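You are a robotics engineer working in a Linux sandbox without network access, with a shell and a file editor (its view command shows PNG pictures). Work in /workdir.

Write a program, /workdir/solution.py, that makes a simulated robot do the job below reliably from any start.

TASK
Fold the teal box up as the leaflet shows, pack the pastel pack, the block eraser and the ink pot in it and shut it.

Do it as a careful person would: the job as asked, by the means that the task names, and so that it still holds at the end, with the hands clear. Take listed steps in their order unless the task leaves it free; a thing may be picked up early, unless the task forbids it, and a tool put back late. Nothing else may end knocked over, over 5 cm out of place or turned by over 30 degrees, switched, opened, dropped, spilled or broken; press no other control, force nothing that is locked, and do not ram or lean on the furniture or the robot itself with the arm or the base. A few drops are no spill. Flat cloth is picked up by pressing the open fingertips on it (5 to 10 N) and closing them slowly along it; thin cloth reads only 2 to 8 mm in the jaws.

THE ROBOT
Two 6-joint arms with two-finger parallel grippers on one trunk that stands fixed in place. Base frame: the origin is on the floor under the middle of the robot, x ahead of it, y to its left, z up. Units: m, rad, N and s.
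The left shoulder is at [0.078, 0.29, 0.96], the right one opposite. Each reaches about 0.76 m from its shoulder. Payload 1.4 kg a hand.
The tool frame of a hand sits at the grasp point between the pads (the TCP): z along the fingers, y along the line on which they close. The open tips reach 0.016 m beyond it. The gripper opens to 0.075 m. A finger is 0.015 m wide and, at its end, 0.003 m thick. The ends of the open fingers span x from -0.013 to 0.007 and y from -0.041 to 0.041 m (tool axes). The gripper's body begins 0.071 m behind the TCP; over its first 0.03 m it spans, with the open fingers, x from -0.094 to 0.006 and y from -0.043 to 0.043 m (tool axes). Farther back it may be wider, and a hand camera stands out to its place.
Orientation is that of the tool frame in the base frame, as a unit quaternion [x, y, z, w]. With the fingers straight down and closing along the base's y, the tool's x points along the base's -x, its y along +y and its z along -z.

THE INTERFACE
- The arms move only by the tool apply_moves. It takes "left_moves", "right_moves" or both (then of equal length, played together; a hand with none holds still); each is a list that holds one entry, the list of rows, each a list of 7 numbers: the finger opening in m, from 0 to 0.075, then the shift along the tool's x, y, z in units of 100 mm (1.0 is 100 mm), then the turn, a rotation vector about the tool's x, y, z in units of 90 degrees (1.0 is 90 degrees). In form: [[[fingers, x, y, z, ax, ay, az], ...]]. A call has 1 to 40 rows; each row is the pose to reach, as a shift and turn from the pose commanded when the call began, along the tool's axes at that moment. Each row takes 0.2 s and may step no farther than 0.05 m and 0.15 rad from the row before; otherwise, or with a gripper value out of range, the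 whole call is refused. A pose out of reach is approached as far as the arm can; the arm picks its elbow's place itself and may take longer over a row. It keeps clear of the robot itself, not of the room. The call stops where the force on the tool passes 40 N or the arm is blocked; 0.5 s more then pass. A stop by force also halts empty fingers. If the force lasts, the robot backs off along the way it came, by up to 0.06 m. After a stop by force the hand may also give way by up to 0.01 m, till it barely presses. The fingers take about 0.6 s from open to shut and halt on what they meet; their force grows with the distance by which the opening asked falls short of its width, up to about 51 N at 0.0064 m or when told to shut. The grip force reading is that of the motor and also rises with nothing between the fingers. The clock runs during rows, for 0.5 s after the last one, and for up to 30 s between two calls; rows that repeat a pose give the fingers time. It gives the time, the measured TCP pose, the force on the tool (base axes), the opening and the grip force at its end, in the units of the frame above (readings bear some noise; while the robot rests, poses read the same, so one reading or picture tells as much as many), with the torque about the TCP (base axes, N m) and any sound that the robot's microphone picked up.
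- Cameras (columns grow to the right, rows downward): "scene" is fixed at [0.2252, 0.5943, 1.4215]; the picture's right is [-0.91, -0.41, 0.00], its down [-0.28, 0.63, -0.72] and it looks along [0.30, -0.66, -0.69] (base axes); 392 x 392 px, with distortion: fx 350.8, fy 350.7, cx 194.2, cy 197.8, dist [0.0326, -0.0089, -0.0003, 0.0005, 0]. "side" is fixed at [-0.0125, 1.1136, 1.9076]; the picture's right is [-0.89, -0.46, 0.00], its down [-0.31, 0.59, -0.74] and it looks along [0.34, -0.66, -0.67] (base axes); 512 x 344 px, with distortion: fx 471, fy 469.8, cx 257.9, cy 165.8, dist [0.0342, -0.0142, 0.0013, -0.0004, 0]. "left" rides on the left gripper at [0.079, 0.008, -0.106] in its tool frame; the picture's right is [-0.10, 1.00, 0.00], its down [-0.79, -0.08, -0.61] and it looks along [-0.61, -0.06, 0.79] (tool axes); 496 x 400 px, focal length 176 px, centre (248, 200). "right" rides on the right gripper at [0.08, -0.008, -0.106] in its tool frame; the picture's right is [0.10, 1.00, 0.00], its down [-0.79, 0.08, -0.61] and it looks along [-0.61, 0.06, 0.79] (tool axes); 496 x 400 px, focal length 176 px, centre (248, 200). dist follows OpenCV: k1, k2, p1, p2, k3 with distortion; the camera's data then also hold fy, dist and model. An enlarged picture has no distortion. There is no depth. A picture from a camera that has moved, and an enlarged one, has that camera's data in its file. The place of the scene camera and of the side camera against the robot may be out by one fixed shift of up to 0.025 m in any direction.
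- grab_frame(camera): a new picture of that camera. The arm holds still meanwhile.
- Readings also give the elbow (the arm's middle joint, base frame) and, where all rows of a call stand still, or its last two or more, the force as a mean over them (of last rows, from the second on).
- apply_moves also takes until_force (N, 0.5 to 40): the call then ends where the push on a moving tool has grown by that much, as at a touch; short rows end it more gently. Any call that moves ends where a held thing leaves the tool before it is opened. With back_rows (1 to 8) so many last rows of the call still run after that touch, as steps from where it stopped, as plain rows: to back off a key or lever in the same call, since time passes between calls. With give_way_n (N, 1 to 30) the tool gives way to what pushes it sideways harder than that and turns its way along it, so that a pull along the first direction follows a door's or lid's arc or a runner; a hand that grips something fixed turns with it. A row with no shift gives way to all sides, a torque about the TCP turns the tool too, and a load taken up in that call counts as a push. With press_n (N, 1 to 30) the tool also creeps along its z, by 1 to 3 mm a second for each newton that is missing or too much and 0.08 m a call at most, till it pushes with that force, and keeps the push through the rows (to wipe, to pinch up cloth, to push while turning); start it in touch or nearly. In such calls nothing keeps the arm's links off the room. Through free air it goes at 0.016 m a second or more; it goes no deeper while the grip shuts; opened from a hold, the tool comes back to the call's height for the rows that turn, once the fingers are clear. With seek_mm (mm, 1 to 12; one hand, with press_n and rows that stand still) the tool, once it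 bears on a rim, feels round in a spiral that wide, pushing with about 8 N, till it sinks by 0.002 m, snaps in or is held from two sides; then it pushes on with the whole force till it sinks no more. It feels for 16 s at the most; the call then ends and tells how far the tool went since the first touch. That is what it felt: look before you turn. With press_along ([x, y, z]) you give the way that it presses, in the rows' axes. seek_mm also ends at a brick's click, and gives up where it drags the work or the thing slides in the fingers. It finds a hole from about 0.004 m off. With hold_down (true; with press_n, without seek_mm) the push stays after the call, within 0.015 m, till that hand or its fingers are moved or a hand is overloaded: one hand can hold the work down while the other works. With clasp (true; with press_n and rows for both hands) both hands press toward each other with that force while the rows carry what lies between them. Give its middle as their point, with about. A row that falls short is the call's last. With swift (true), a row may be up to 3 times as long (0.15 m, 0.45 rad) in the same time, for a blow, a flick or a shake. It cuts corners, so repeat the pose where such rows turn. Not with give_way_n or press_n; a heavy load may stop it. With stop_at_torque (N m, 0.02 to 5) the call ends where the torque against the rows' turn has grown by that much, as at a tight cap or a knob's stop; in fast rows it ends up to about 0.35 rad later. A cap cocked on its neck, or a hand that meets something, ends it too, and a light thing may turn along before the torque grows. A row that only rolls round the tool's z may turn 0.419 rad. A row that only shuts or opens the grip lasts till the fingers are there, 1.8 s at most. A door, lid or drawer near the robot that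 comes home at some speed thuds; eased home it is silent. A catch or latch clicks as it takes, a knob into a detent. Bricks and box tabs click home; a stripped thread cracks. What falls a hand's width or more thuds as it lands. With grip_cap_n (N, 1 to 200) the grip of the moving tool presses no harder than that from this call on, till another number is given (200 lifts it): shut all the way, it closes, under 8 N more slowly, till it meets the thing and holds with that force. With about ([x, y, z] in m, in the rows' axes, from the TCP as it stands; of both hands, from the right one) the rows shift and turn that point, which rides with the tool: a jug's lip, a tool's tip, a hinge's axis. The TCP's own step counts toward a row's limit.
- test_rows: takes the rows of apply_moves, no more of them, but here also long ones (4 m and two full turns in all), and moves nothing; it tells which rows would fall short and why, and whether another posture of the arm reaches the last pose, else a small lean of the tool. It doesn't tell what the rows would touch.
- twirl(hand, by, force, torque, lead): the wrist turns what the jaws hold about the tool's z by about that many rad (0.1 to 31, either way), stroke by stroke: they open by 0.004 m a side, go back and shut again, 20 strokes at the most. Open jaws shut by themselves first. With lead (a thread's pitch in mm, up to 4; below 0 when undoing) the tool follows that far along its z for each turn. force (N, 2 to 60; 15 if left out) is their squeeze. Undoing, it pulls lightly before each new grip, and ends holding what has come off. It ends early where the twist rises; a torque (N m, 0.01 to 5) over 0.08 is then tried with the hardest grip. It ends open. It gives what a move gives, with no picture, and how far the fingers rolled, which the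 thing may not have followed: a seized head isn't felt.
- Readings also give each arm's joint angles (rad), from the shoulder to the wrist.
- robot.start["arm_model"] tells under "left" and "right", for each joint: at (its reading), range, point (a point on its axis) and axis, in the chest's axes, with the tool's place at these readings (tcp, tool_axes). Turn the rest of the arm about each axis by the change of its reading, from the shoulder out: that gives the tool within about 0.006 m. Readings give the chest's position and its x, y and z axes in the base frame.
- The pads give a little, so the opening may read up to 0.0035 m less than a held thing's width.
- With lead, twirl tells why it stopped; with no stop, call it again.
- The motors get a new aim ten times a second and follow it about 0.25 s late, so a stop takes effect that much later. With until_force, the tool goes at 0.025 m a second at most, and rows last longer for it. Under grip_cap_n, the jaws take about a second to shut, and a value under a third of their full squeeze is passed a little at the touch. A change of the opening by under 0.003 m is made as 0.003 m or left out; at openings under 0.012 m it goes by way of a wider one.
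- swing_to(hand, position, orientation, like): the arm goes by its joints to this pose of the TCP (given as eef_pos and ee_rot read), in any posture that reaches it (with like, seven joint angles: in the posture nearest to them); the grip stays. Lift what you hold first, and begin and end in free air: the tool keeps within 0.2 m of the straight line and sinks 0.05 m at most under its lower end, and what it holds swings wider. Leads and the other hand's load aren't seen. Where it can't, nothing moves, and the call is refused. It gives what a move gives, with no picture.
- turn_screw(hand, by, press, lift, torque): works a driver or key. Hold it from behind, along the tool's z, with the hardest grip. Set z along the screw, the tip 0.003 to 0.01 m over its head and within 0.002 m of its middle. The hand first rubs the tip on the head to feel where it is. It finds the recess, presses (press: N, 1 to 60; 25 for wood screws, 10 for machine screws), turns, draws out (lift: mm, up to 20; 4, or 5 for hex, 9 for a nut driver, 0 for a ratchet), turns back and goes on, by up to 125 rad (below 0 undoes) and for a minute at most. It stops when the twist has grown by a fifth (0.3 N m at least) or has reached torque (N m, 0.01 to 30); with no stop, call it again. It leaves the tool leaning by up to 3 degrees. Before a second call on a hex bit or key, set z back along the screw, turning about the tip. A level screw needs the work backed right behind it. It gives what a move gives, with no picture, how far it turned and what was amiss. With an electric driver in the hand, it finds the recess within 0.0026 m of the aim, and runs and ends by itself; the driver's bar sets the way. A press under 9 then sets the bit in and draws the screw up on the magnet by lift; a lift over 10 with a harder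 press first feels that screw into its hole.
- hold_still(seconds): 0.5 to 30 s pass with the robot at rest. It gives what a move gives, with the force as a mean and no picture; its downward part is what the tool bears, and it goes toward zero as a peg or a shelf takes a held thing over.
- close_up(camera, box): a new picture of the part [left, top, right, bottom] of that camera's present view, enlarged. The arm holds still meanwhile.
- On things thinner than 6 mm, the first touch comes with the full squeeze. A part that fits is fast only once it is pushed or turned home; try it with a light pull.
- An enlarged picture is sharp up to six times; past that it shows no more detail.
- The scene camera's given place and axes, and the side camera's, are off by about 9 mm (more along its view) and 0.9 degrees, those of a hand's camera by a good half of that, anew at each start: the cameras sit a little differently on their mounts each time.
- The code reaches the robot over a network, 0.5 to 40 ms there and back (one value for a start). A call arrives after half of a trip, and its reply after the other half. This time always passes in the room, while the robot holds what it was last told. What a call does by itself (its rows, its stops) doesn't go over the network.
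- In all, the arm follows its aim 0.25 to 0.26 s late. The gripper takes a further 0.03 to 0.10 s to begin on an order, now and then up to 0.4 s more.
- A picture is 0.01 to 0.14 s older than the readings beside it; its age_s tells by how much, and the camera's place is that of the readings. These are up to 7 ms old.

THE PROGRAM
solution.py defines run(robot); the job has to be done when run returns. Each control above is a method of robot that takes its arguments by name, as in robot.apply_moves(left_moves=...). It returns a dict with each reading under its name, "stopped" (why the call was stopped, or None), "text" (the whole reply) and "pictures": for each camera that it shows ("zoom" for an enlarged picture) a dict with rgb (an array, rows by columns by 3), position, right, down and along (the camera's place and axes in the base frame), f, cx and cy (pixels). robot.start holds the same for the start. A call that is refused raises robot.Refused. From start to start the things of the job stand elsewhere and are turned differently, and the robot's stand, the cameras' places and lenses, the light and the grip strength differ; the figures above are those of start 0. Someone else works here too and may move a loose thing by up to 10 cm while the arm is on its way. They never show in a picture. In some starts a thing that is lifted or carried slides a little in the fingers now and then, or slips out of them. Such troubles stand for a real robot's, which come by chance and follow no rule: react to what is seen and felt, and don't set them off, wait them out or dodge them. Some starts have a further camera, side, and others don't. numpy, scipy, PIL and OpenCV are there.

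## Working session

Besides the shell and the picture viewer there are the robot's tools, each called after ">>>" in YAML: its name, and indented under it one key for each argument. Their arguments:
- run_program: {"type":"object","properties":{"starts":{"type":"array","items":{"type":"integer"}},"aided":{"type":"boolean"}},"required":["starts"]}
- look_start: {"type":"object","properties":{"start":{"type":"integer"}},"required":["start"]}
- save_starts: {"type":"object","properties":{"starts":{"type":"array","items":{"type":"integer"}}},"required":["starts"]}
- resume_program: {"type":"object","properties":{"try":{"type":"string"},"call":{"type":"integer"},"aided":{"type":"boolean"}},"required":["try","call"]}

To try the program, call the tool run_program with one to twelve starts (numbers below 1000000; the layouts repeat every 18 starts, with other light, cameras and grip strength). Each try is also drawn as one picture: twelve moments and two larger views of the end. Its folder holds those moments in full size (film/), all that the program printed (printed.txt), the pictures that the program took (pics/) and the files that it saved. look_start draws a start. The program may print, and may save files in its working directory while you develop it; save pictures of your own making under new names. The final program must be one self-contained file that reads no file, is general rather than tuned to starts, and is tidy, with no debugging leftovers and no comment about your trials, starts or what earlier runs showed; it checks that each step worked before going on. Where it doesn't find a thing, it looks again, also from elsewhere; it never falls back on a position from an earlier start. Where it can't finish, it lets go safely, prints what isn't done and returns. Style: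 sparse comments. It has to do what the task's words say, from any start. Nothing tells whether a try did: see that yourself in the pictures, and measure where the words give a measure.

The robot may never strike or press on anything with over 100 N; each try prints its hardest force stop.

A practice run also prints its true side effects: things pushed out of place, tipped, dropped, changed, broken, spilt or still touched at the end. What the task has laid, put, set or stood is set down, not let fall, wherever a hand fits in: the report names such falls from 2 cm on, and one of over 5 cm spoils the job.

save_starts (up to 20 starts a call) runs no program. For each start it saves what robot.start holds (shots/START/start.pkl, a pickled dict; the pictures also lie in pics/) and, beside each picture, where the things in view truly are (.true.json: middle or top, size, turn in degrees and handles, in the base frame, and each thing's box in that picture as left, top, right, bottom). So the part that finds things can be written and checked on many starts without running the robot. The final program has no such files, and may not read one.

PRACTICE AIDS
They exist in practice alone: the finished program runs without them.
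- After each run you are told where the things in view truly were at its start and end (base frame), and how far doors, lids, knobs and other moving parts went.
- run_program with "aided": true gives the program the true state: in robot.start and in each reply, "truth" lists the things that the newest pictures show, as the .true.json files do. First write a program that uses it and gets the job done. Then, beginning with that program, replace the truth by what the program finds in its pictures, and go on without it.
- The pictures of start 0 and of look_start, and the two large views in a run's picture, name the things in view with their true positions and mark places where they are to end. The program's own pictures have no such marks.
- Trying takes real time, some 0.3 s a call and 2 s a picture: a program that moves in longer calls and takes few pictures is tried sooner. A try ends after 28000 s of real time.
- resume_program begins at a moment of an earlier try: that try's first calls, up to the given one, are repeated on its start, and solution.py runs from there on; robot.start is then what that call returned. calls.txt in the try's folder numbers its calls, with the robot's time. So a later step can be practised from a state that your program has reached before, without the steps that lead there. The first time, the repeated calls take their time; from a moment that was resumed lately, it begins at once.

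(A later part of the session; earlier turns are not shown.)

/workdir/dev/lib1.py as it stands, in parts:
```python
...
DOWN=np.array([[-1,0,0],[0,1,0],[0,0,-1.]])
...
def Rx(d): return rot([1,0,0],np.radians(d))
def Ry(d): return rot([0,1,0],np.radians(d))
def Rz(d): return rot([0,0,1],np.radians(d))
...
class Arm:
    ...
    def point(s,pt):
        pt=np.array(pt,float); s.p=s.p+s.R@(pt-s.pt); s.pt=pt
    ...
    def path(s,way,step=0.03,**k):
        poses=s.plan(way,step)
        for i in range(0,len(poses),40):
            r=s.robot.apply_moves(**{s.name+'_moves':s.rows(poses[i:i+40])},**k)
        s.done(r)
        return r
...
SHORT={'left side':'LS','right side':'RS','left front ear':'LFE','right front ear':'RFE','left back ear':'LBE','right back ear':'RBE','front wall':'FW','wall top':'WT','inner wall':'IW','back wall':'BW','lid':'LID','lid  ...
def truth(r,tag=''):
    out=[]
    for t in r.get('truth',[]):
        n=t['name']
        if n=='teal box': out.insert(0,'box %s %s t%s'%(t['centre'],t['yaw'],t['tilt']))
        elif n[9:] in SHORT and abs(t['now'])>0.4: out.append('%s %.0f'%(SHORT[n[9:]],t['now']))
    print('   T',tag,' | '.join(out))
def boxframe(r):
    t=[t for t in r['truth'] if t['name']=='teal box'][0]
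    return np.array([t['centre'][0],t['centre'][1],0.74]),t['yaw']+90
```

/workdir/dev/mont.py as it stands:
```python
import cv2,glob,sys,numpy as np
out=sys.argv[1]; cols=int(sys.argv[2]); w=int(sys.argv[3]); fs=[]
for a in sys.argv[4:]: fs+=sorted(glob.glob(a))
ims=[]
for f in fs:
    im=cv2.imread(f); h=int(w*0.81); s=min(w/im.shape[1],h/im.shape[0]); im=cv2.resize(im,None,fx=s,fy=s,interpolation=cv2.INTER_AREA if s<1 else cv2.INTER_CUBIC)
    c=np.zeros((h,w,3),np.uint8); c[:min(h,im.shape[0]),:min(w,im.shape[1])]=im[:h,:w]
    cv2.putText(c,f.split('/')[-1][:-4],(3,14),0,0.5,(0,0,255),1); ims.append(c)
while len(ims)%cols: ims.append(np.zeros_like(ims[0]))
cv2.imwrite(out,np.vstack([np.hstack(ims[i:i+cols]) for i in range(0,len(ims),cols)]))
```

>>> run_program:
  starts: [0]
  aided: true

```text
start 0: the program ran to its end; ended at 21 s after 19 calls; force stops 0; side effects: kit box is still touched; picture: runs/008_start0/film.png
truly, at the start (base frame, m): teal box middle [0.411, 0.104, 0.741], turned -85.0 degrees; pastel pack middle [0.433, -0.11, 0.748], turned -36.0 degrees; teal box inside top [0.413, 0.104, 0.743], turned -85.0 degrees; block eraser middle [0.319, -0.12, 0.748], turned 38.0 degrees; ink pot middle [0.638, -0.056, 0.755], turned 167.0 degrees; teal box wall top middle [0.301, 0.094, 0.741], turned to -0.0 degrees (shut 90.0, open 0.0); teal box front wall middle [0.326, 0.096, 0.741], turned to -0.0 degrees (shut 90.0, open 0.0); teal box inner wall middle [0.276, 0.092, 0.741], turned to 0.0 degrees (shut 90.0, open 0.0); teal box left front ear middle [0.313, 0.219, 0.741], turned to -0.0 degrees (shut 90.0, open 0.0); teal box right front ear middle [0.334, -0.026, 0.741], turned to -0.0 degrees (shut 90.0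, open 0.0); teal box left side middle [0.4, 0.227, 0.741], turned to 0.0 degrees (shut 90.0, open 0.0); teal box right side middle [0.422, -0.019, 0.741], turned to 0.0 degrees (shut 90.0, open 0.0); teal box back wall middle [0.496, 0.111, 0.741], turned to -0.0 degrees (shut 90.0, open 0.0); teal box left back ear middle [0.485, 0.234, 0.741], turned to 0.0 degrees (shut 90.0, open 0.0); teal box right back ear middle [0.506, -0.011, 0.741], turned to 0.0 degrees (shut 90.0, open 0.0); teal box lid middle [0.577, 0.118, 0.741], turned to -0.0 degrees (shut 90.0, open 0.0)
truly, at the end (base frame, m): teal box middle [0.411, 0.104, 0.741], turned -85.0 degrees; pastel pack middle [0.433, -0.11, 0.748], turned -36.0 degrees; teal box inside top [0.413, 0.104, 0.743], turned -85.0 degrees; block eraser middle [0.319, -0.12, 0.748], turned 38.0 degrees; ink pot middle [0.638, -0.056, 0.755], turned 167.0 degrees; teal box right side middle [0.422, -0.019, 0.741], turned to 0.0 degrees (shut 90.0, open 0.0); teal box left side middle [0.4, 0.227, 0.742], turned to 0.3 degrees (shut 90.0, open 0.0); teal box front wall middle [0.326, 0.096, 0.741], turned to 0.0 degrees (shut 90.0, open 0.0); teal box right front ear middle [0.334, -0.026, 0.742], turned to 0.0 degrees (shut 90.0, open 0.0); teal box wall top middle [0.301, 0.094, 0.742], turned to -0.0 degrees (shut 90.0, open 0.0); teal box left front ear middle [0.313, 0.219, 0.742], turned to 0.0 degrees (shut 90.0, open 0.0); teal box left back ear middle [0.485, 0.234, 0.742], turned to 0.0 degrees (shut 90.0, open 0.0); teal box back wall middle [0.496, 0.111, 0.741], turned to 0.0 degrees (shut 90.0, open 0.0); teal box right back ear middle [0.506, -0.011, 0.741], turned to 0.0 degrees (shut 90.0, open 0.0);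 teal box inner wall middle [0.276, 0.092, 0.742], turned to -0.0 degrees (shut 90.0, open 0.0); teal box left lid wing middle [0.57, 0.231, 0.742], turned to -0.0 degrees (shut 90.0, open 0.0)
truly, parts that move: teal box wall top turns from 90 (shut) to 0 (open) degrees: -0 at the start, -0 to -0 on the way, -0 at the end; teal box front wall turns from 90 (shut) to 0 (open) degrees: -0 at the start, -0 to -0 on the way, 0 at the end; teal box inner wall turns from 90 (shut) to 0 (open) degrees: 0 at the start, 0 to 0 on the way, -0 at the end; teal box left front ear turns from 90 (shut) to 0 (open) degrees: -0 at the start, -0 to -0 on the way, 0 at the end; teal box right front ear turns from 90 (shut) to 0 (open) degrees: -0 at the start, -0 to -0 on the way, 0 at the end; teal box left side turns from 90 (shut) to 0 (open) degrees: 0 at the start, 0 to 6.6 on the way, 0.3 at the end; teal box right side turns from 90 (shut) to 0 (open) degrees: 0 at the start, 0 to 0 on the way, 0 at the end; teal box back wall turns from 90 (shut) to 0 (open) degrees: -0 at the start, -0 to -0 on the way, 0 at the end
r  e [-6.9 -0.5 -2. ] eq [  6.  -5.  14.   3. -13. -14.] F [-0.7  0.5 16.5] op 0.0 39.6 
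l  e [-1.5  2.3  0. ] eq [-3. -0. -0.  8.  3. -6.] F [-2.4  0.1 -0.6] op 0.075 0.0 
l  e [-2.1  0.5 -0.5] eq [ -3.  -7.  14.  -7.  -7. -11.] F [0.7 0.2 0.8] op 0.075 0.1 
l  e [ 0.   0.3 -1.4] eq [ -3.  -7.  16. -18.  -7. -11.] F [ 0.  -0.1  3.3] op 0.075 0.1 
   T  box [0.411, 0.104, 0.741] -85.0 t0
l  e [-1.  -2.5 -1.1] eq [ -5.  -7.  19. -21. -21.   3.] F [-2.   6.   1.5] op 0.075 0.4 
   T  box [0.411, 0.104, 0.741] -85.0 t0
l  e [-0.7 -1.9 -1.9] eq [ -4.   2.   7. -10. -18.   5.] F [-0.2  6.  -2. ] op 0.075 0.1 
   T  box [0.411, 0.104, 0.741] -85.0 t0 | LS 4
l  e [-0.6 -1.8 -3.2] eq [ -6.  11.  -1.  -6. -19.   4.] F [-0.3  6.4 -1.5] op 0.075 0.3 
   T  box [0.411, 0.104, 0.741] -85.0 t0 | LS 7
   T  box [0.411, 0.104, 0.741] -85.0 t0 | LS 7
l  e [  1.1 -25.6   0.8] eq [ 22.   6.  -4. -20. -89.  30.] F [ 0.5 -0.8 -0.9] op 0.075 0.0 
   T  box [0.411, 0.104, 0.741] -85.0 t0
l  e [  1.3 -24.   -0.7] eq [ 17.  11.  -4. -24. -91.  32.] F [ 0.2  0.4 -1.4] op 0.075 0.1 
   T  box [0.411, 0.104, 0.741] -85.0 t0
   T  box [0.411, 0.104, 0.741] -85.0 t0
l  e [ -0.8 -23.4  -2.9] eq [ 17.  13.   2. -28. -86.  29.] F [ 0.4 -0.4 -0.9] op 0.075 0.1 
   T  box [0.411, 0.104, 0.741] -85.0 t0
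l  e [ -1.2 -17.1  -4.8] eq [ 10.  21.  -3. -19. -69.  18.] F [ 0.   0.  -0.9] op 0.075 0.0 
   T  box [0.411, 0.104, 0.741] -85.0 t0
   T  box [0.411, 0.104, 0.741] -85.0 t0
l  e [-2.5 -4.9 -0.2] eq [ -5.   2.   1.   5. -35.   4.] F [ 1.4  1.1 -1. ] op 0.075 0.1 
   T  box [0.411, 0.104, 0.741] -85.0 t0
   T  box [0.411, 0.104, 0.741] -85.0 t0
```

```bash
cd /workdir; python3 dev/mont.py tmp/a.png 3 500 'runs/008_start0/pics/0*zoom.png'
```

```text
(no output)
```

View /workdir/tmp/a.png

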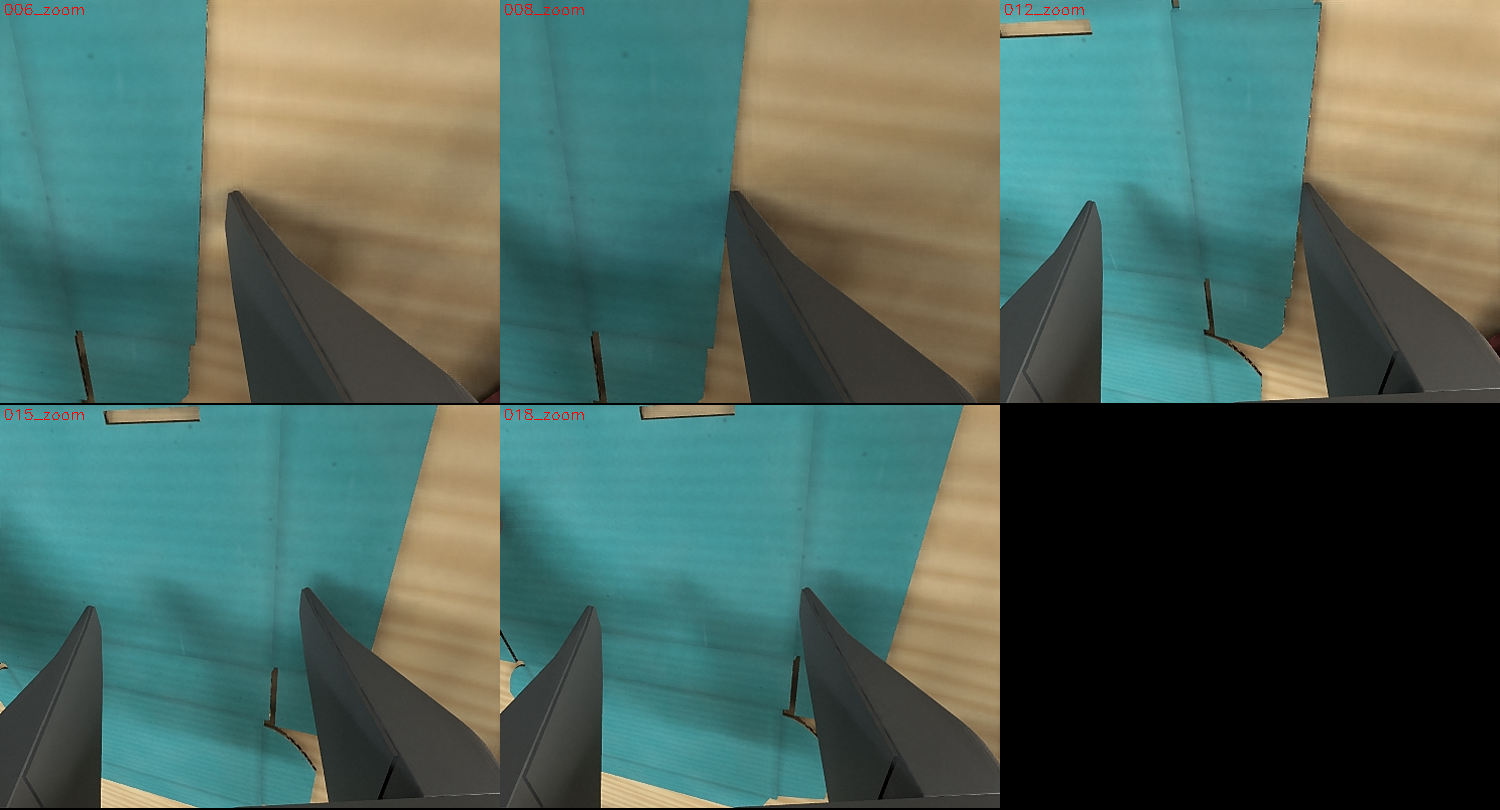

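```bash
cd /workdir; cat >> dev/lib1.py <<'E'
def now(r,n):
    for t in r.get('truth',[]):
        if SHORT.get(t['name'][9:])==n: return t['now']
E
cat > dev/e4.py <<'E'
def run(robot):
    L=Arm(robot,'left');Rr=Arm(robot,'right')
    c,yaw=boxframe(robot.start)
    B=lambda u,v,z: c+Rz(yaw)@np.array([u,v,z])
    V=lambda u,v,z: Rz(yaw)@np.array([u,v,z])
    R1=Rz(45)@Ry(-20)@DOWN
    Rr.path([dict(p=B(-0.01,-0.05,0.06),R=R1,g=0),dict(p=B(-0.01,-0.05,0.006),step=0.015),dict(f=[0,0,-16])])
    L.point([0,0.0375,0.016])
    for tilt,F in ((0,5),(-6,5),(6,5),(0,9),(15,9),(35,5)):
        print('==',tilt,F)
        R2=Rz(yaw)@Rx(-tilt)@DOWN
        L.path([dict(p=B(0,0.156,0.03),R=R2,g=0.075,f=[0,0,0]),dict(p=B(0,0.152,0.002),step=0.01),dict(f=[0,0,-2]),dict(p=B(0,0.146,0.002),f=V(0,-F,-1.5),n=3)])
        truth(robot.close_up(camera='left',box=[265,150,345,215]))
        way=[]
        for a in (5,10,15,20,25,30):
            t=np.radians(a)
            way.append(dict(p=B(0,0.1015+0.044*np.cos(t),0.002+0.044*np.sin(t)),f=V(0,-F*np.cos(t),-F*np.sin(t)*0.6)))
        r=L.path(way); truth(r)
        if now(r,'LS')>10:
            truth(robot.close_up(camera='left',box=[265,150,345,215]))
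            r=L.path([dict(f=[0,0,0]),dict(p=B(0,0.17,0.03))]); truth(r)
            truth(robot.hold_still(seconds=3))
            if now(r,'LS')>3: break
E
cat dev/lib1.py dev/e4.py > solution.py
```

```text
(no output)
```

>>> run_program:
  starts: [0]
  aided: true

```text
start 0: the program ran to its end; ended at 37 s after 22 calls; force stops 0; side effects: kit box is still touched; picture: runs/009_start0/film.png
truly, at the start (base frame, m): teal box middle [0.411, 0.104, 0.741], turned -85.0 degrees; pastel pack middle [0.433, -0.11, 0.748], turned -36.0 degrees; teal box inside top [0.413, 0.104, 0.743], turned -85.0 degrees; block eraser middle [0.319, -0.12, 0.748], turned 38.0 degrees; ink pot middle [0.638, -0.056, 0.755], turned 167.0 degrees; teal box wall top middle [0.301, 0.094, 0.741], turned to -0.0 degrees (shut 90.0, open 0.0); teal box front wall middle [0.326, 0.096, 0.741], turned to -0.0 degrees (shut 90.0, open 0.0); teal box inner wall middle [0.276, 0.092, 0.741], turned to 0.0 degrees (shut 90.0, open 0.0); teal box left front ear middle [0.313, 0.219, 0.741], turned to -0.0 degrees (shut 90.0, open 0.0); teal box right front ear middle [0.334, -0.026, 0.741], turned to -0.0 degrees (shut 90.0, open 0.0); teal box left side middle [0.4, 0.227, 0.741], turned to 0.0 degrees (shut 90.0, open 0.0); teal box right side middle [0.422, -0.019, 0.741], turned to 0.0 degrees (shut 90.0, open 0.0); teal box back wall middle [0.496, 0.111, 0.741], turned to -0.0 degrees (shut 90.0, open 0.0); teal box left back ear middle [0.485, 0.234, 0.741], turned to 0.0 degrees (shut 90.0, open 0.0); teal box right back ear middle [0.506, -0.011, 0.741], turned to 0.0 degrees (shut 90.0, open 0.0); teal box lid middle [0.577, 0.118, 0.741],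 turned to -0.0 degrees (shut 90.0, open 0.0)
truly, at the end (base frame, m): teal box middle [0.411, 0.103, 0.741], turned -85.0 degrees; pastel pack middle [0.433, -0.11, 0.748], turned -36.0 degrees; teal box inside top [0.413, 0.103, 0.743], turned -85.0 degrees; block eraser middle [0.319, -0.12, 0.748], turned 38.0 degrees; ink pot middle [0.638, -0.056, 0.755], turned 167.0 degrees; teal box left side middle [0.401, 0.226, 0.743], turned to 4.8 degrees (shut 90.0, open 0.0); teal box right side middle [0.422, -0.02, 0.742], turned to 0.0 degrees (shut 90.0, open 0.0); teal box front wall middle [0.326, 0.096, 0.742], turned to 0.0 degrees (shut 90.0, open 0.0); teal box right front ear middle [0.334, -0.027, 0.742], turned to 0.0 degrees (shut 90.0, open 0.0); teal box left front ear middle [0.313, 0.218, 0.743], turned to 0.0 degrees (shut 90.0, open 0.0); teal box left back ear middle [0.486, 0.233, 0.743], turned to 0.0 degrees (shut 90.0, open 0.0); teal box wall top middle [0.301, 0.094, 0.742], turned to -0.0 degrees (shut 90.0, open 0.0); teal box back wall middle [0.497, 0.11, 0.741], turned to 0.0 degrees (shut 90.0, open 0.0); teal box right back ear middle [0.506, -0.012, 0.742], turned to 0.0 degrees (shut 90.0, open 0.0); teal box inner wall middle [0.277, 0.092, 0.742], turned to -0.0 degrees (shut 90.0, open 0.0); teal box left lid wing middle [0.57, 0.23, 0.742], turned to -0.0 degrees (shut 90.0, open 0.0)
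truly, parts that move: teal box wall top turns from 90 (shut) to 0 (open) degrees: -0 at the start, -0 to -0 on the way, -0 at the end; teal box front wall turns from 90 (shut) to 0 (open) degrees: -0 at the start, -0 to -0 on the way, 0 at the end; teal box inner wall turns from 90 (shut) to 0 (open) degrees: 0 at the start, 0 to 0 on the way, -0 at the end; teal box left front ear turns from 90 (shut) to 0 (open) degrees: -0 at the start, -0 to -0 on the way, 0 at the end; teal box right front ear turns from 90 (shut) to 0 (open) degrees: -0 at the start, -0 to -0 on the way, 0 at the end; teal box left side turns from 90 (shut) to 0 (open) degrees: 0 at the start, 0 to 18.3 on the way, 4.8 at the end; teal box right side turns from 90 (shut) to 0 (open) degrees: 0 at the start, 0 to 0 on the way, 0 at the end; teal box back wall turns from 90 (shut) to 0 (open) degrees: -0 at the start, -0 to -0 on the way, 0 at the end
r  e [-6.9 -0.6 -2.4] eq [  6.  -3.  12.   5. -13. -14.] F [-0.8  0.9 18.5] op 0.0 39.6 
== 0 5
l  e [-2.2 -0.9  0.1] eq [ -9.   0.  -1.  10. -23.   2.] F [-3.5  7.7  1.3] op 0.075 0.1 
   T  box [0.411, 0.104, 0.741] -85.0 t0
l  e [  1.7 -24.2  -2.6] eq [ 23.   5.  -8. -19. -75.  27.] F [ 0.4  0.2 -1.7] op 0.075 0.1 
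   T  box [0.411, 0.104, 0.741] -85.0 t0
== -6 5
l  e [ 0.8 -7.1  8.3] eq [  9. -18. -10.  22. -14.  14.] F [-2.2  3.3  5.7] op 0.0748 0.1 
   T  box [0.411, 0.104, 0.741] -85.0 t0
l  e [  5.7 -19.5  -5.9] eq [ 15.   3.  -1. -46. -56.  30.] F [ 1.   1.3 -0.7] op 0.075 0.1 
   T  box [0.411, 0.104, 0.741] -85.0 t0
== 6 5
l  e [-2.7 -1.8 -1.1] eq [ -5.  -4.  12.  -6. -20.   6.] F [-3.1  6.7  0. ] op 0.075 0.4 
   T  box [0.411, 0.104, 0.741] -85.0 t0
l  e [  3.  -24.6  -0.7] eq [ 21.  -0.  -3. -29. -79.  30.] F [ 0.2 -0.6 -1.3] op 0.075 0.0 
   T  box [0.411, 0.104, 0.741] -85.0 t0
== 0 9
l  e [-2.4 -1.7  0.8] eq [ -2.  -4.   3.   6. -14.   9.] F [-3.   9.9  1.8] op 0.075 0.3 
   T  box [0.411, 0.104, 0.741] -85.0 t0
l  e [  8.  -37.8  -6.3] eq [  35.    7.   -3.  -68. -110.   44.] F [ 0.5  0.3 -1.4] op 0.075 0.0 
   T  box [0.411, 0.104, 0.741] -85.0 t0 | LS 1
== 15 9
l  e [-2.4 -4.3 -0.7] eq [ -5.  -3.  12.  -9. -32.   5.] F [-2.3  8.7  3. ] op 0.075 0.1 
   T  box [0.411, 0.103, 0.741] -85.0 t0 | LS 1
l  e [-2.7  0.5 -9.3] eq [ -5.  22.   8. -20. -10.  -3.] F [-0.2  9.  -2.2] op 0.075 0.3 
   T  box [0.411, 0.103, 0.741] -85.0 t0 | LS 18
   T  box [0.411, 0.103, 0.741] -85.0 t0 | LS 18
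l  e [-3.9 -4.8 -0.4] eq [ -3.   2.   4.  10. -32.  -1.] F [ 1.7  0.7 -0.5] op 0.075 0.1 
   T  box [0.411, 0.103, 0.741] -85.0 t0 | LS 3
   T  box [0.411, 0.103, 0.741] -85.0 t0 | LS 3
== 35 5
l  e [-1.7 -5.7  1.5] eq [  3.  -5.  13. -10. -25.   9.] F [0.2 4.6 1.8] op 0.075 0.1 
   T  box [0.411, 0.103, 0.741] -85.0 t0 | LS 2
l  e [ -3.3 -18.1   3.2] eq [ 16.   5.   7.  -4. -70.  21.] F [ 0.6  0.7 -1.6] op 0.075 0.0 
   T  box [0.411, 0.103, 0.741] -85.0 t0 | LS 5
```

```bash
cd /workdir; python3 dev/mont.py tmp/a.png 4 450 'runs/009_start0/pics/0*zoom.png'
```

```text
(no output)
```

View /workdir/tmp/a.png

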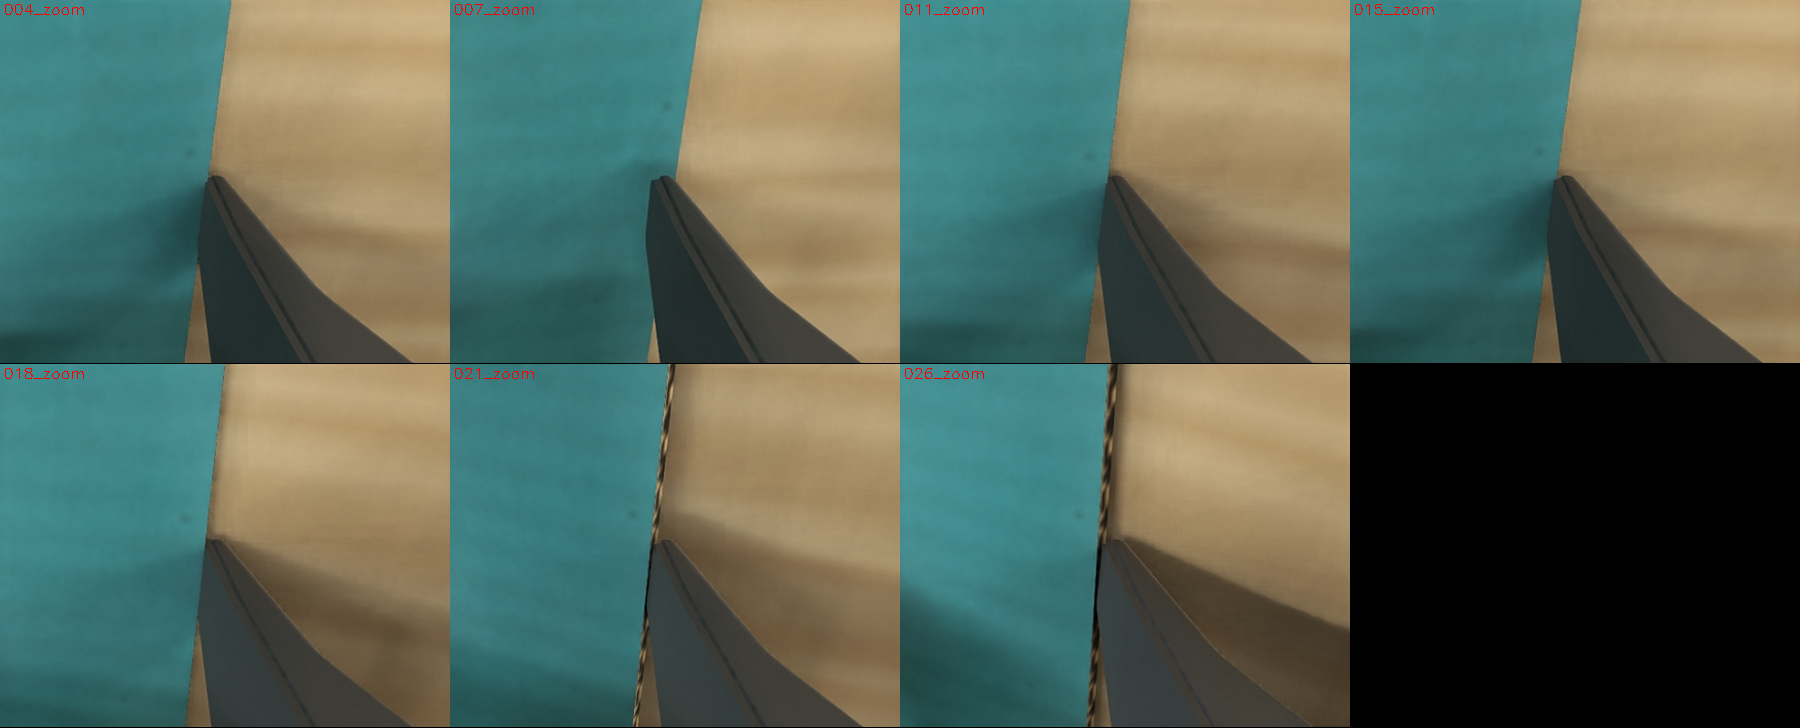

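```bash
cd /workdir; cat > dev/e5.py <<'E'
def run(robot):
    L=Arm(robot,'left');Rr=Arm(robot,'right')
    c,yaw=boxframe(robot.start)
    B=lambda u,v,z: c+Rz(yaw)@np.array([u,v,z])
    V=lambda u,v,z: Rz(yaw)@np.array([u,v,z])
    R1=Rz(45)@Ry(-20)@DOWN
    Rr.path([dict(p=B(-0.01,-0.05,0.06),R=R1,g=0),dict(p=B(-0.01,-0.05,0.006),step=0.015),dict(f=[0,0,-20])])
    L.point([0,0.0375,0.016])
    for tilt,F in ((20,12),(15,12),(25,12)):
        print('==',tilt,F)
        R2=Rz(yaw)@Rx(-tilt)@DOWN
        L.path([dict(p=B(0,0.156,0.03),R=R2,g=0.075,f=[0,0,0]),dict(p=B(0,0.152,0.002),step=0.01),dict(f=[0,0,-2]),dict(p=B(0,0.146,0.002),f=V(0,-F,-1.5),n=3)])
        truth(robot.close_up(camera='left',box=[265,150,345,215]))
        way=[]
        for a in (5,10,15,20,25,30,35,40):
            t=np.radians(a)
            way.append(dict(p=B(0,0.1015+0.044*np.cos(t),0.002+0.044*np.sin(t)),f=V(0,-F*np.cos(t),-F*np.sin(t)+2)))
        r=L.path(way); truth(r)
        r=L.path([dict(f=[0,0,0]),dict(p=B(0,0.17,0.03))]); truth(r)
        if now(r,'LS')>5: break
    L.path([dict(p=B(0,0.156,0.01),R=Rz(yaw)@Rx(-35)@DOWN),dict(p=B(0,0.152,0.002),step=0.01),dict(f=[0,0,-1.5]),dict(p=B(0,0.135,0.002),f=V(0,-3,-1),step=0.004)])
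    truth(robot.close_up(camera='left',box=[265,150,345,215]))
    def arc(a0,a1,r=0.03):
        return [dict(p=B(0,0.1015+r*np.cos(t)+0.0015*np.sin(t),0.0015+r*np.sin(t)-0.0015*np.cos(t)),f=[0,0,0]) for t in np.radians(np.linspace(a0,a1,int(abs(a1-a0)/10)+2))]
    for a in (45,70,90,110,130,150):
        r=L.path(arc(10,a)); truth(r,'held %d'%a)
        if a==90: robot.grab_frame(camera='left')
        r=L.path(arc(a,10)[::2]+[dict(p=B(0,0.135,0.005))]); truth(r,'free')
        truth(robot.hold_still(seconds=3))
    truth(robot.hold_still(seconds=20))
    robot.grab_frame(camera='left')
E
cat dev/lib1.py dev/e5.py > solution.py
```

```text
(no output)
```

>>> run_program:
  starts: [0]
  aided: true

```text
start 0: the program ran to its end; ended at 97 s after 36 calls; force stops 0; side effects: kit box is still touched; picture: runs/010_start0/film.png
truly, at the start (base frame, m): teal box middle [0.411, 0.104, 0.741], turned -85.0 degrees; pastel pack middle [0.433, -0.11, 0.748], turned -36.0 degrees; teal box inside top [0.413, 0.104, 0.743], turned -85.0 degrees; block eraser middle [0.319, -0.12, 0.748], turned 38.0 degrees; ink pot middle [0.638, -0.056, 0.755], turned 167.0 degrees; teal box wall top middle [0.301, 0.094, 0.741], turned to -0.0 degrees (shut 90.0, open 0.0); teal box front wall middle [0.326, 0.096, 0.741], turned to -0.0 degrees (shut 90.0, open 0.0); teal box inner wall middle [0.276, 0.092, 0.741], turned to 0.0 degrees (shut 90.0, open 0.0); teal box left front ear middle [0.313, 0.219, 0.741], turned to -0.0 degrees (shut 90.0, open 0.0); teal box right front ear middle [0.334, -0.026, 0.741], turned to -0.0 degrees (shut 90.0, open 0.0); teal box left side middle [0.4, 0.227, 0.741], turned to 0.0 degrees (shut 90.0, open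 0.0); teal box right side middle [0.422, -0.019, 0.741], turned to 0.0 degrees (shut 90.0, open 0.0); teal box back wall middle [0.496, 0.111, 0.741], turned to -0.0 degrees (shut 90.0, open 0.0); teal box left back ear middle [0.485, 0.234, 0.741], turned to 0.0 degrees (shut 90.0, open 0.0); teal box right back ear middle [0.506, -0.011, 0.741], turned to 0.0 degrees (shut 90.0, open 0.0); teal box lid middle [0.577, 0.118, 0.741], turned to -0.0 degrees (shut 90.0, open 0.0)
truly, at the end (base frame, m): teal box middle [0.412, 0.098, 0.741], turned -85.0 degrees; pastel pack middle [0.433, -0.11, 0.748], turned -36.0 degrees; teal box inside top [0.414, 0.098, 0.743], turned -85.0 degrees; block eraser middle [0.319, -0.12, 0.748], turned 38.0 degrees; ink pot middle [0.638, -0.056, 0.755], turned 167.0 degrees; teal box left side middle [0.402, 0.218, 0.753], turned to 31.3 degrees (shut 90.0, open 0.0); teal box right side middle [0.422, -0.024, 0.742], turned to 0.0 degrees (shut 90.0, open 0.0); teal box left front ear middle [0.315, 0.211, 0.753], turned to 0.0 degrees (shut 90.0, open 0.0); teal box front wall middle [0.326, 0.091, 0.742], turned to 0.0 degrees (shut 90.0, open 0.0); teal box left back ear middle [0.487, 0.224, 0.753], turned to 0.0 degrees (shut 90.0, open 0.0); teal box right front ear middle [0.334, -0.031, 0.742], turned to 0.0 degrees (shut 90.0, open 0.0); teal box wall top middle [0.302, 0.09, 0.742], turned to -0.0 degrees (shut 90.0, open 0.0); teal box back wall middle [0.497, 0.105, 0.741], turned to 0.0 degrees (shut 90.0, open 0.0); teal box right back ear middle [0.507, -0.017, 0.742], turned to 0.0 degrees (shut 90.0, open 0.0); teal box inner wall middle [0.277, 0.088, 0.742], turned to -0.0 degrees (shut 90.0, open 0.0);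 teal box left lid wing middle [0.572, 0.224, 0.742], turned to 0.0 degrees (shut 90.0, open 0.0)
truly, parts that move: teal box wall top turns from 90 (shut) to 0 (open) degrees: -0 at the start, -0 to -0 on the way, -0 at the end; teal box front wall turns from 90 (shut) to 0 (open) degrees: -0 at the start, -0 to -0 on the way, 0 at the end; teal box inner wall turns from 90 (shut) to 0 (open) degrees: 0 at the start, 0 to 0 on the way, -0 at the end; teal box left front ear turns from 90 (shut) to 0 (open) degrees: -0 at the start, -0 to -0 on the way, 0 at the end; teal box right front ear turns from 90 (shut) to 0 (open) degrees: -0 at the start, -0 to -0 on the way, 0 at the end; teal box left side turns from 90 (shut) to 0 (open) degrees: 0 at the start, 0 to 60.8 on the way, 31.3 at the end; teal box right side turns from 90 (shut) to 0 (open) degrees: 0 at the start, 0 to 0 on the way, 0 at the end; teal box back wall turns from 90 (shut) to 0 (open) degrees: -0 at the start, -0 to -0 on the way, 0 at the end
741] -85.0 t0 | LS 3
l  e [ -3.7  -3.3 -10.2] eq [ -0.  29.   9. -20. -21.  -0.] F [ 0.3  8.7 -2. ] op 0.075 0.2 
   T  box [0.412, 0.098, 0.741] -85.0 t0 | LS 28
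l  e [0.6 0.6 1.4] eq [-5. -5.  1. -0. -6.  3.] F [ 0.  -1.3 -1.4] op 0.075 0.0 
   T  box [0.412, 0.098, 0.741] -85.0 t0 | LS 10
l  e [-1.3 -2.8  0.8] eq [  0.  -4.   9.  -7. -13.  15.] F [-0.2  4.2  1.3] op 0.075 0.1 
   T  box [0.412, 0.098, 0.741] -85.0 t0 | LS 11
l  e [-2.5  5.7 -7. ] eq [-10.  15.   7.  -8.  12.  -7.] F [ 0.5  1.6 -2.9] op 0.075 0.1 
   T held 45 box [0.412, 0.098, 0.741] -85.0 t0 | LS 28
l  e [-1.9  0.9 -0.1] eq [  2.  -5.   6.   4.   6. -10.] F [-0.1 -0.5  1. ] op 0.075 0.1 
   T free box [0.412, 0.098, 0.741] -85.0 t0 | LS 12
   T  box [0.412, 0.098, 0.741] -85.0 t0 | LS 12
l  e [-4.  15.  -9.8] eq [-18.  16.   2.   6.  50.  -8.] F [-1.2  3.2 -2.9] op 0.075 0.4 
   T held 70 box [0.412, 0.098, 0.741] -85.0 t0 | LS 33
l  e [-1.2  1.8 -1.1] eq [-2. -5. 11. -7.  8. -8.] F [-0.5  0.1  0.6] op 0.075 0.0 
   T free box [0.412, 0.098, 0.741] -85.0 t0 | LS 14
   T  box [0.412, 0.098, 0.741] -85.0 t0 | LS 14
l  e [-4.5 20.4 -7.7] eq [-23.   7.   2.  20.  72.  -3.] F [ 0.4  4.9 -2.4] op 0.075 0.5 
   T held 90 box [0.412, 0.098, 0.741] -85.0 t0 | LS 42
l  e [-0.7 -0.5 -1.1] eq [  5.  -5.  11. -10.   4.  -8.] F [ 0.4 -0.8  1.2] op 0.075 0.1 
   T free box [0.412, 0.098, 0.741] -85.0 t0 | LS 18
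   T  box [0.412, 0.098, 0.741] -85.0 t0 | LS 18
l  e [-5.6 21.2 -8.5] eq [-20.   6.   3.  26.  83.  -2.] F [-1.   4.9 -1.9] op 0.075 0.3 
   T held 110 box [0.412, 0.098, 0.741] -85.0 t0 | LS 53
l  e [-0.1 -0.2  0.1] eq [  2. -10.  13. -10.   2.  -6.] F [-0.6 -0.7  0.3] op 0.075 0.1 
   T free box [0.412, 0.098, 0.741] -85.0 t0 | LS 24
   T  box [0.412, 0.098, 0.741] -85.0 t0 | LS 24
l  e [-5.6 23.8 -5.3] eq [-23.  -2.   5.  38.  87.  -6.] F [-1.8  5.8  1.7] op 0.075 0.5 
   T held 130 box [0.412, 0.098, 0.741] -85.0 t0 | LS 61
l  e [-1.3  0.4 -1. ] eq [ -3.  -5.  13. -10.  -5. -10.] F [ 0.5 -0.9  1.6] op 0.075 0.1 
   T free box [0.412, 0.098, 0.741] -85.0 t0 | LS 29
   T  box [0.412, 0.098, 0.741] -85.0 t0 | LS 29
l  e [-3.6 26.7 -5.3] eq [-29.  -4.   4.  36.  92.  -6.] F [-1.4  6.4  1.3] op 0.075 0.3 
   T held 150 box [0.412, 0.098, 0.741] -85.0 t0 | LS 61
l  e [-1.  -0.  -0.3] eq [ 0. -5.  9. -7. -3. -4.] F [ 0.1 -0.3  0.9] op 0.075 0.1 
   T free box [0.412, 0.098, 0.741] -85.0 t0 | LS 31
   T  box [0.412, 0.098, 0.741] -85.0 t0 | LS 31
   T  box [0.412, 0.098, 0.741] -85.0 t0 | LS 31
```

```bash
cd /workdir; head -12 runs/010_start0/printed.txt; python3 dev/mont.py tmp/a.png 3 560 'runs/010_start0/pics/0[0-9][1-9]*.png' 'runs/010_start0/pics/0[1-9]0*.png'
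```

```text
r  e [-8.3 -1.9 -3.4] eq [  6.  -1.  14.   8. -13. -11.] F [-0.5  0.2 23.4] op 0.0 39.6 
== 20 12
l  e [-2.8 -5.1  0. ] eq [ -3.  -2.  10.  -6. -31.   7.] F [-2.6 12.4  2.6] op 0.075 0.0 
   T  box [0.411, 0.104, 0.741] -85.0 t0
l  e [  1.3 -41.9  -1. ] eq [  42.   22.   -0.  -48. -143.   38.] F [ 0.   1.  -2.1] op 0.075 0.1 
   T  box [0.412, 0.099, 0.741] -85.0 t0
l  e [-4.3 -4.   0.5] eq [ -5.  -1.   7.   7. -27.   1.] F [ 1.4  0.1 -2.1] op 0.075 0.0 
   T  box [0.412, 0.099, 0.741] -85.0 t0
== 15 12
l  e [-2.8 -8.7 -0.8] eq [  9.  -5.  16. -16. -27.  17.] F [-1.4 11.7  4.2] op 0.075 0.7 
   T  box [0.412, 0.099, 0.741] -85.0 t0
l  e [ -2.9   0.5 -14.4] eq [ -1.  34.  13. -33.  -1.  -0.] F [-0.8  8.8 -2.6] op 0.075 0.3 
```

View /workdir/tmp/a.png

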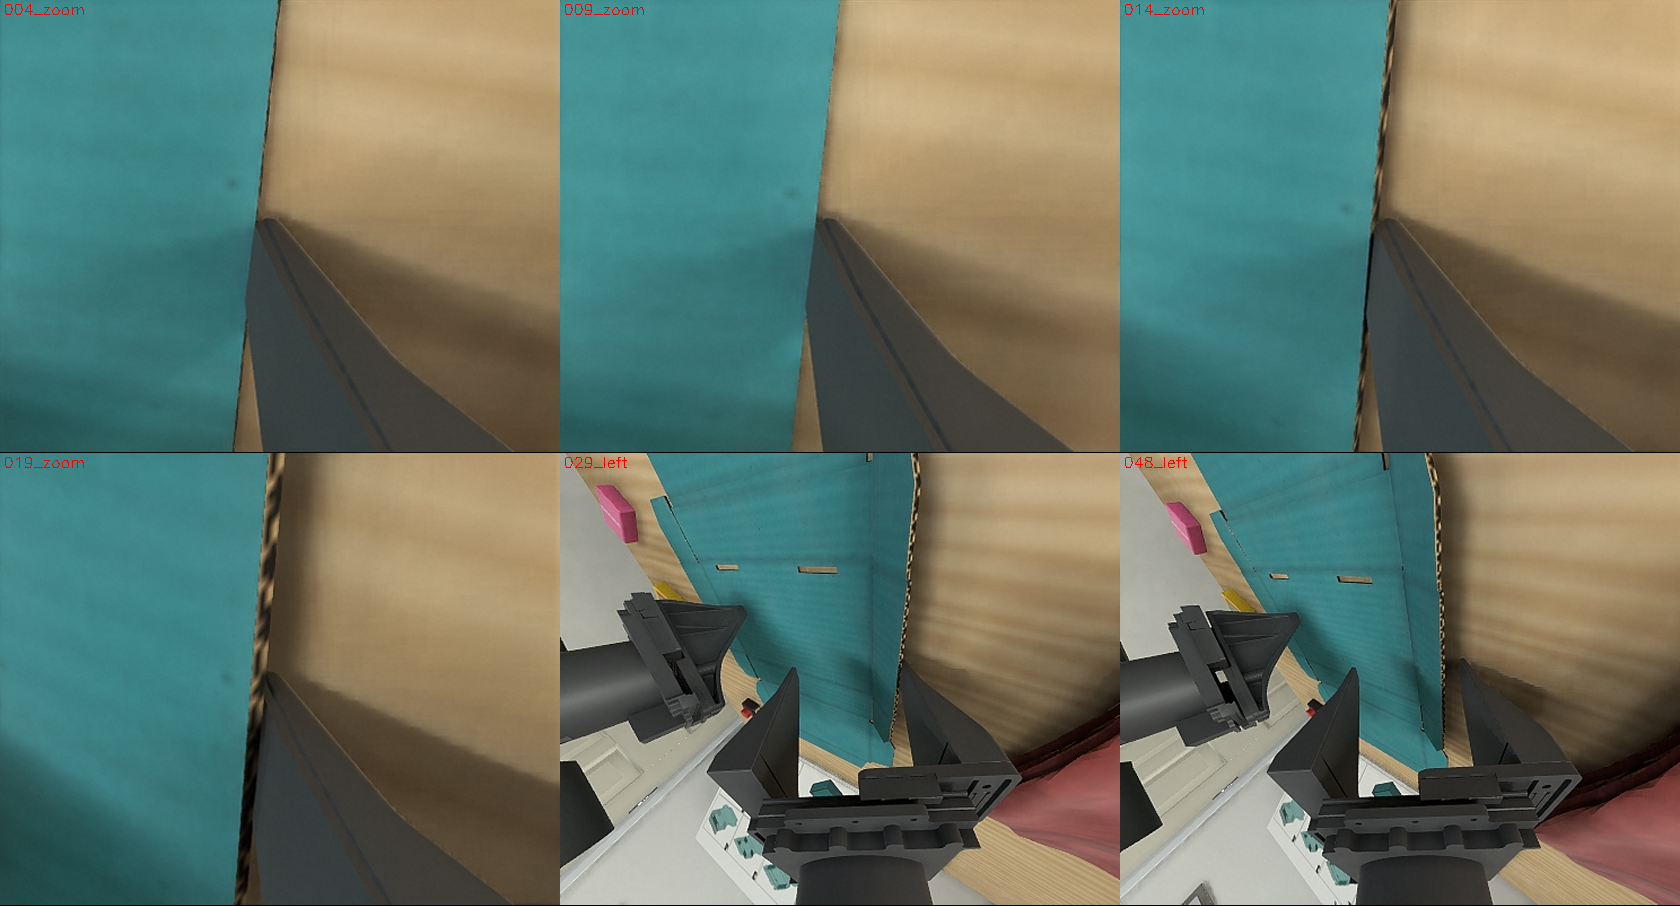

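```bash
cd /workdir; cat > dev/e6.py <<'E'
def run(robot):
    import os
    print(os.getcwd(),list(robot.start), [m for m in dir(robot) if m[0]!='_'])
    if 'arm_model' not in robot.start:
        robot.start['arm_model']=pickle.load(open('/workdir/shots/0/start.pkl','rb'))['arm_model']
    L=Arm(robot,'left');Rr=Arm(robot,'right')
    c,yaw=np.array([0.412,0.098,0.74]),5
    B=lambda u,v,z: c+Rz(yaw)@np.array([u,v,z])
    V=lambda u,v,z: Rz(yaw)@np.array([u,v,z])
    L.point([0,0,0.016])
    L.path([dict(p=B(0,0.16,0.07)),dict(R=Rz(yaw)@Rx(-20)@DOWN,g=0,n=4),dict(p=B(0,0.15,0.015))])
    def arc(a0,a1,r=0.032,F=2):
        return [dict(p=B(0,0.1015+r*np.cos(t)+0.004*np.sin(t),0.0015+r*np.sin(t)-0.004*np.cos(t)),f=V(0,-F*np.sin(t),F*np.cos(t))) for t in np.radians(np.linspace(a0,a1,int(abs(a1-a0)/10)+2))]
    truth(L.path([dict(p=B(0,0.14,0.018)),dict(p=B(0,0.125,0.03),f=V(0,-2,1),step=0.005)]))
    for a,h in ((90,0),(90,15),(120,0),(150,0),(180,0),(180,10)):
        r=L.path(arc(50,a)); truth(r,'held %d'%a)
        if h: truth(robot.hold_still(seconds=h))
        if a==180: robot.grab_frame(camera='left')
        r=L.path(arc(a,50,F=0)[::2]+[dict(p=B(0,0.14,0.025))]); truth(r,'free')
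    truth(robot.hold_still(seconds=10))
    robot.grab_frame(camera='left')
E
cat dev/lib1.py dev/e6.py > solution.py
```

```text
(no output)
```

>>> resume_program:
  try: "010_start0"
  call: 34
  aided: true

```text
start 0: the program ran to its end; ended at 144 s after 20 calls; force stops 0; side effects: kit box is still touched; picture: runs/011_start0/film.png
truly, at the start (base frame, m): teal box middle [0.411, 0.104, 0.741], turned -85.0 degrees; pastel pack middle [0.433, -0.11, 0.748], turned -36.0 degrees; teal box inside top [0.413, 0.104, 0.743], turned -85.0 degrees; block eraser middle [0.319, -0.12, 0.748], turned 38.0 degrees; ink pot middle [0.638, -0.056, 0.755], turned 167.0 degrees; teal box wall top middle [0.301, 0.094, 0.741], turned to -0.0 degrees (shut 90.0, open 0.0); teal box front wall middle [0.326, 0.096, 0.741], turned to -0.0 degrees (shut 90.0, open 0.0); teal box inner wall middle [0.276, 0.092, 0.741], turned to 0.0 degrees (shut 90.0, open 0.0); teal box left front ear middle [0.313, 0.219, 0.741], turned to -0.0 degrees (shut 90.0, open 0.0); teal box right front ear middle [0.334, -0.026, 0.741], turned to -0.0 degrees (shut 90.0, open 0.0); teal box left side middle [0.4, 0.227, 0.741], turned to 0.0 degrees (shut 90.0, open 0.0); teal box right side middle [0.422, -0.019, 0.741], turned to 0.0 degrees (shut 90.0, open 0.0); teal box back wall middle [0.496, 0.111, 0.741], turned to -0.0 degrees (shut 90.0, open 0.0); teal box left back ear middle [0.485, 0.234, 0.741], turned to 0.0 degrees (shut 90.0, open 0.0); teal box right back ear middle [0.506, -0.011, 0.741], turned to 0.0 degrees (shut 90.0, open 0.0); teal box lid middle [0.577, 0.118, 0.741], turned to -0.0 degrees (shut 90.0, open 0.0)
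truly, at the end (base frame, m): teal box middle [0.412, 0.098, 0.741], turned -86.0 degrees; pastel pack middle [0.433, -0.11, 0.748], turned -36.0 degrees; teal box inside top [0.414, 0.098, 0.743], turned -86.0 degrees; block eraser middle [0.319, -0.12, 0.748], turned 38.0 degrees; ink pot middle [0.638, -0.056, 0.755], turned 167.0 degrees; teal box left side middle [0.405, 0.198, 0.763], turned to 92.9 degrees (shut 90.0, open 0.0); teal box right side middle [0.422, -0.025, 0.742], turned to 0.0 degrees (shut 90.0, open 0.0); teal box left front ear middle [0.321, 0.208, 0.764], turned to -36.2 degrees (shut 90.0, open 0.0); teal box front wall middle [0.327, 0.091, 0.742], turned to 0.0 degrees (shut 90.0, open 0.0); teal box left back ear middle [0.484, 0.218, 0.764], turned to -36.2 degrees (shut 90.0, open 0.0); teal box right front ear middle [0.334, -0.032, 0.742], turned to 0.0 degrees (shut 90.0, open 0.0); teal box wall top middle [0.302, 0.089, 0.742], turned to -0.0 degrees (shut 90.0, open 0.0); teal box back wall middle [0.498, 0.104, 0.741], turned to 0.0 degrees (shut 90.0, open 0.0); teal box right back ear middle [0.507, -0.018, 0.742], turned to 0.0 degrees (shut 90.0, open 0.0); teal box inner wall middle [0.278, 0.087, 0.742], turned to -0.0 degrees (shut 90.0, open 0.0); folded red t-shirt middle [0.445, 0.42, 0.771], turned -89.0 degrees
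truly, parts that move: teal box wall top turns from 90 (shut) to 0 (open) degrees: -0 at the start, -0 to -0 on the way, -0 at the end; teal box front wall turns from 90 (shut) to 0 (open) degrees: -0 at the start, -0 to -0 on the way, 0 at the end; teal box inner wall turns from 90 (shut) to 0 (open) degrees: 0 at the start, 0 to 0 on the way, -0 at the end; teal box left front ear turns from 90 (shut) to 0 (open) degrees: -0 at the start, -69.9 to -0 on the way, -36.2 at the end; teal box right front ear turns from 90 (shut) to 0 (open) degrees: -0 at the start, -0 to -0 on the way, 0 at the end; teal box left side turns from 90 (shut) to 0 (open) degrees: 0 at the start, 0 to 158 on the way, 92.9 at the end; teal box right side turns from 90 (shut) to 0 (open) degrees: 0 at the start, 0 to 0 on the way, 0 at the end; teal box back wall turns from 90 (shut) to 0 (open) degrees: -0 at the start, -0 to -0 on the way, 0 at the end
lbow', 'right_eef_pos', 'right_ee_rot', 'right_force', 'right_mean force', 'right_torque', 'right_opening', 'right_finger_force', 'right_joint angles', 'right_elbow', 'chest position', 'chest axes', 'truth', 'pictures', 'arm_model'] ['Refused', 'start']
l  e [-12.   -0.2 -12.7] eq [ -4.  30.  21. -10.  -7.  -4.] F [0.9 0.3 1.4] op 0.0 35.7 
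l  e [-7.6  0.9 -8.2] eq [-4. 22. 11.  1. -8. -3.] F [-1.   2.6 -2.1] op 0.0 35.7 
   T  box [0.412, 0.098, 0.741] -85.0 t0 | LS 55
l  e [-8.5  6.7 -4.5] eq [-15.  12.   7.  23.   3. -11.] F [-1.7  4.  -0.5] op 0.0 35.9 
   T held 90 box [0.412, 0.098, 0.741] -85.0 t0 | LS 76
l  e [-8.3  5.  -8. ] eq [-12.  17.  15.   1.   2. -20.] F [1.1 1.3 1. ] op 0.0 36.5 
   T free box [0.412, 0.098, 0.741] -85.0 t0 | LS 36
l  e [-6.4  7.1 -1.6] eq [-15.   5.   2.  28.   7. -13.] F [-1.4  3.8  0.1] op 0.0 36.3 
   T held 90 box [0.412, 0.098, 0.741] -85.0 t0 | LS 76
   T  box [0.412, 0.098, 0.741] -86.0 t0 | LS 80
l  e [-8.1  3.4 -8.3] eq [ -8.  17.  16.  -5.   0. -17.] F [-0.6  0.9  0.2] op 0.0 36.6 
   T free box [0.412, 0.098, 0.741] -86.0 t0 | LS 46
l  e [-9.3 13.2 -7.3] eq [-18.   5.  20.  13.  27. -19.] F [-3.3  4.9  2.5] op 0.0 36.0 
   T held 120 box [0.412, 0.098, 0.741] -86.0 t0 | LS 95
l  e [-6.2  0.1 -5.6] eq [ -5.  12.  15.  -5. -12. -20.] F [1.4 0.1 0.1] op 0.0 36.2 
   T free box [0.412, 0.098, 0.741] -86.0 t0 | LS 49
l  e [-8.4 11.1 -1.7] eq [-18.  -6.  16.  25.  16. -15.] F [-3.7  5.   5. ] op 0.0 35.9 
   T held 150 box [0.412, 0.098, 0.741] -86.0 t0 | LS 135 | LFE -1 | LBE -1
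l  e [-7.6 -0.1 -6.3] eq [ -8.  12.  20. -10. -20. -18.] F [0.6 0.  0.6] op 0.0 35.9 
   T free box [0.412, 0.098, 0.741] -86.0 t0 | LS 69 | LFE -1 | LBE -1
l  e [-10.   13.6  13. ] eq [-29. -35.   3.  83.   5. -11.] F [-3.6  5.8 16.1] op 0.0 35.9 
   T held 180 box [0.412, 0.098, 0.741] -86.0 t0 | LS 142 | LFE -14 | LBE -14
l  e [-5.6  0.2 -5.2] eq [-10.  12.  15.  -8. -24. -20.] F [ 0.1  0.  -0.2] op 0.0 36.2 
   T free box [0.412, 0.098, 0.741] -86.0 t0 | LS 77 | LFE -5 | LBE -5
l  e [-8.4 12.5 12.8] eq [-27. -40.  10.  69.   5.  -8.] F [-3.3  7.  17.2] op 0.0 35.5 
   T held 180 box [0.412, 0.098, 0.741] -86.0 t0 | LS 144 | LFE -19 | LBE -19
   T  box [0.412, 0.098, 0.741] -86.0 t0 | LS 158 | LFE -70 | LBE -70
l  e [-9.1 -0.1 -6. ] eq [ -7.  10.  23.  -6. -20. -22.] F [-0.4 -0.7  0.6] op 0.0 36.5 
   T free box [0.412, 0.098, 0.741] -86.0 t0 | LS 93 | LFE -36 | LBE -36
   T  box [0.412, 0.098, 0.741] -86.0 t0 | LS 93 | LFE -36 | LBE -36
```

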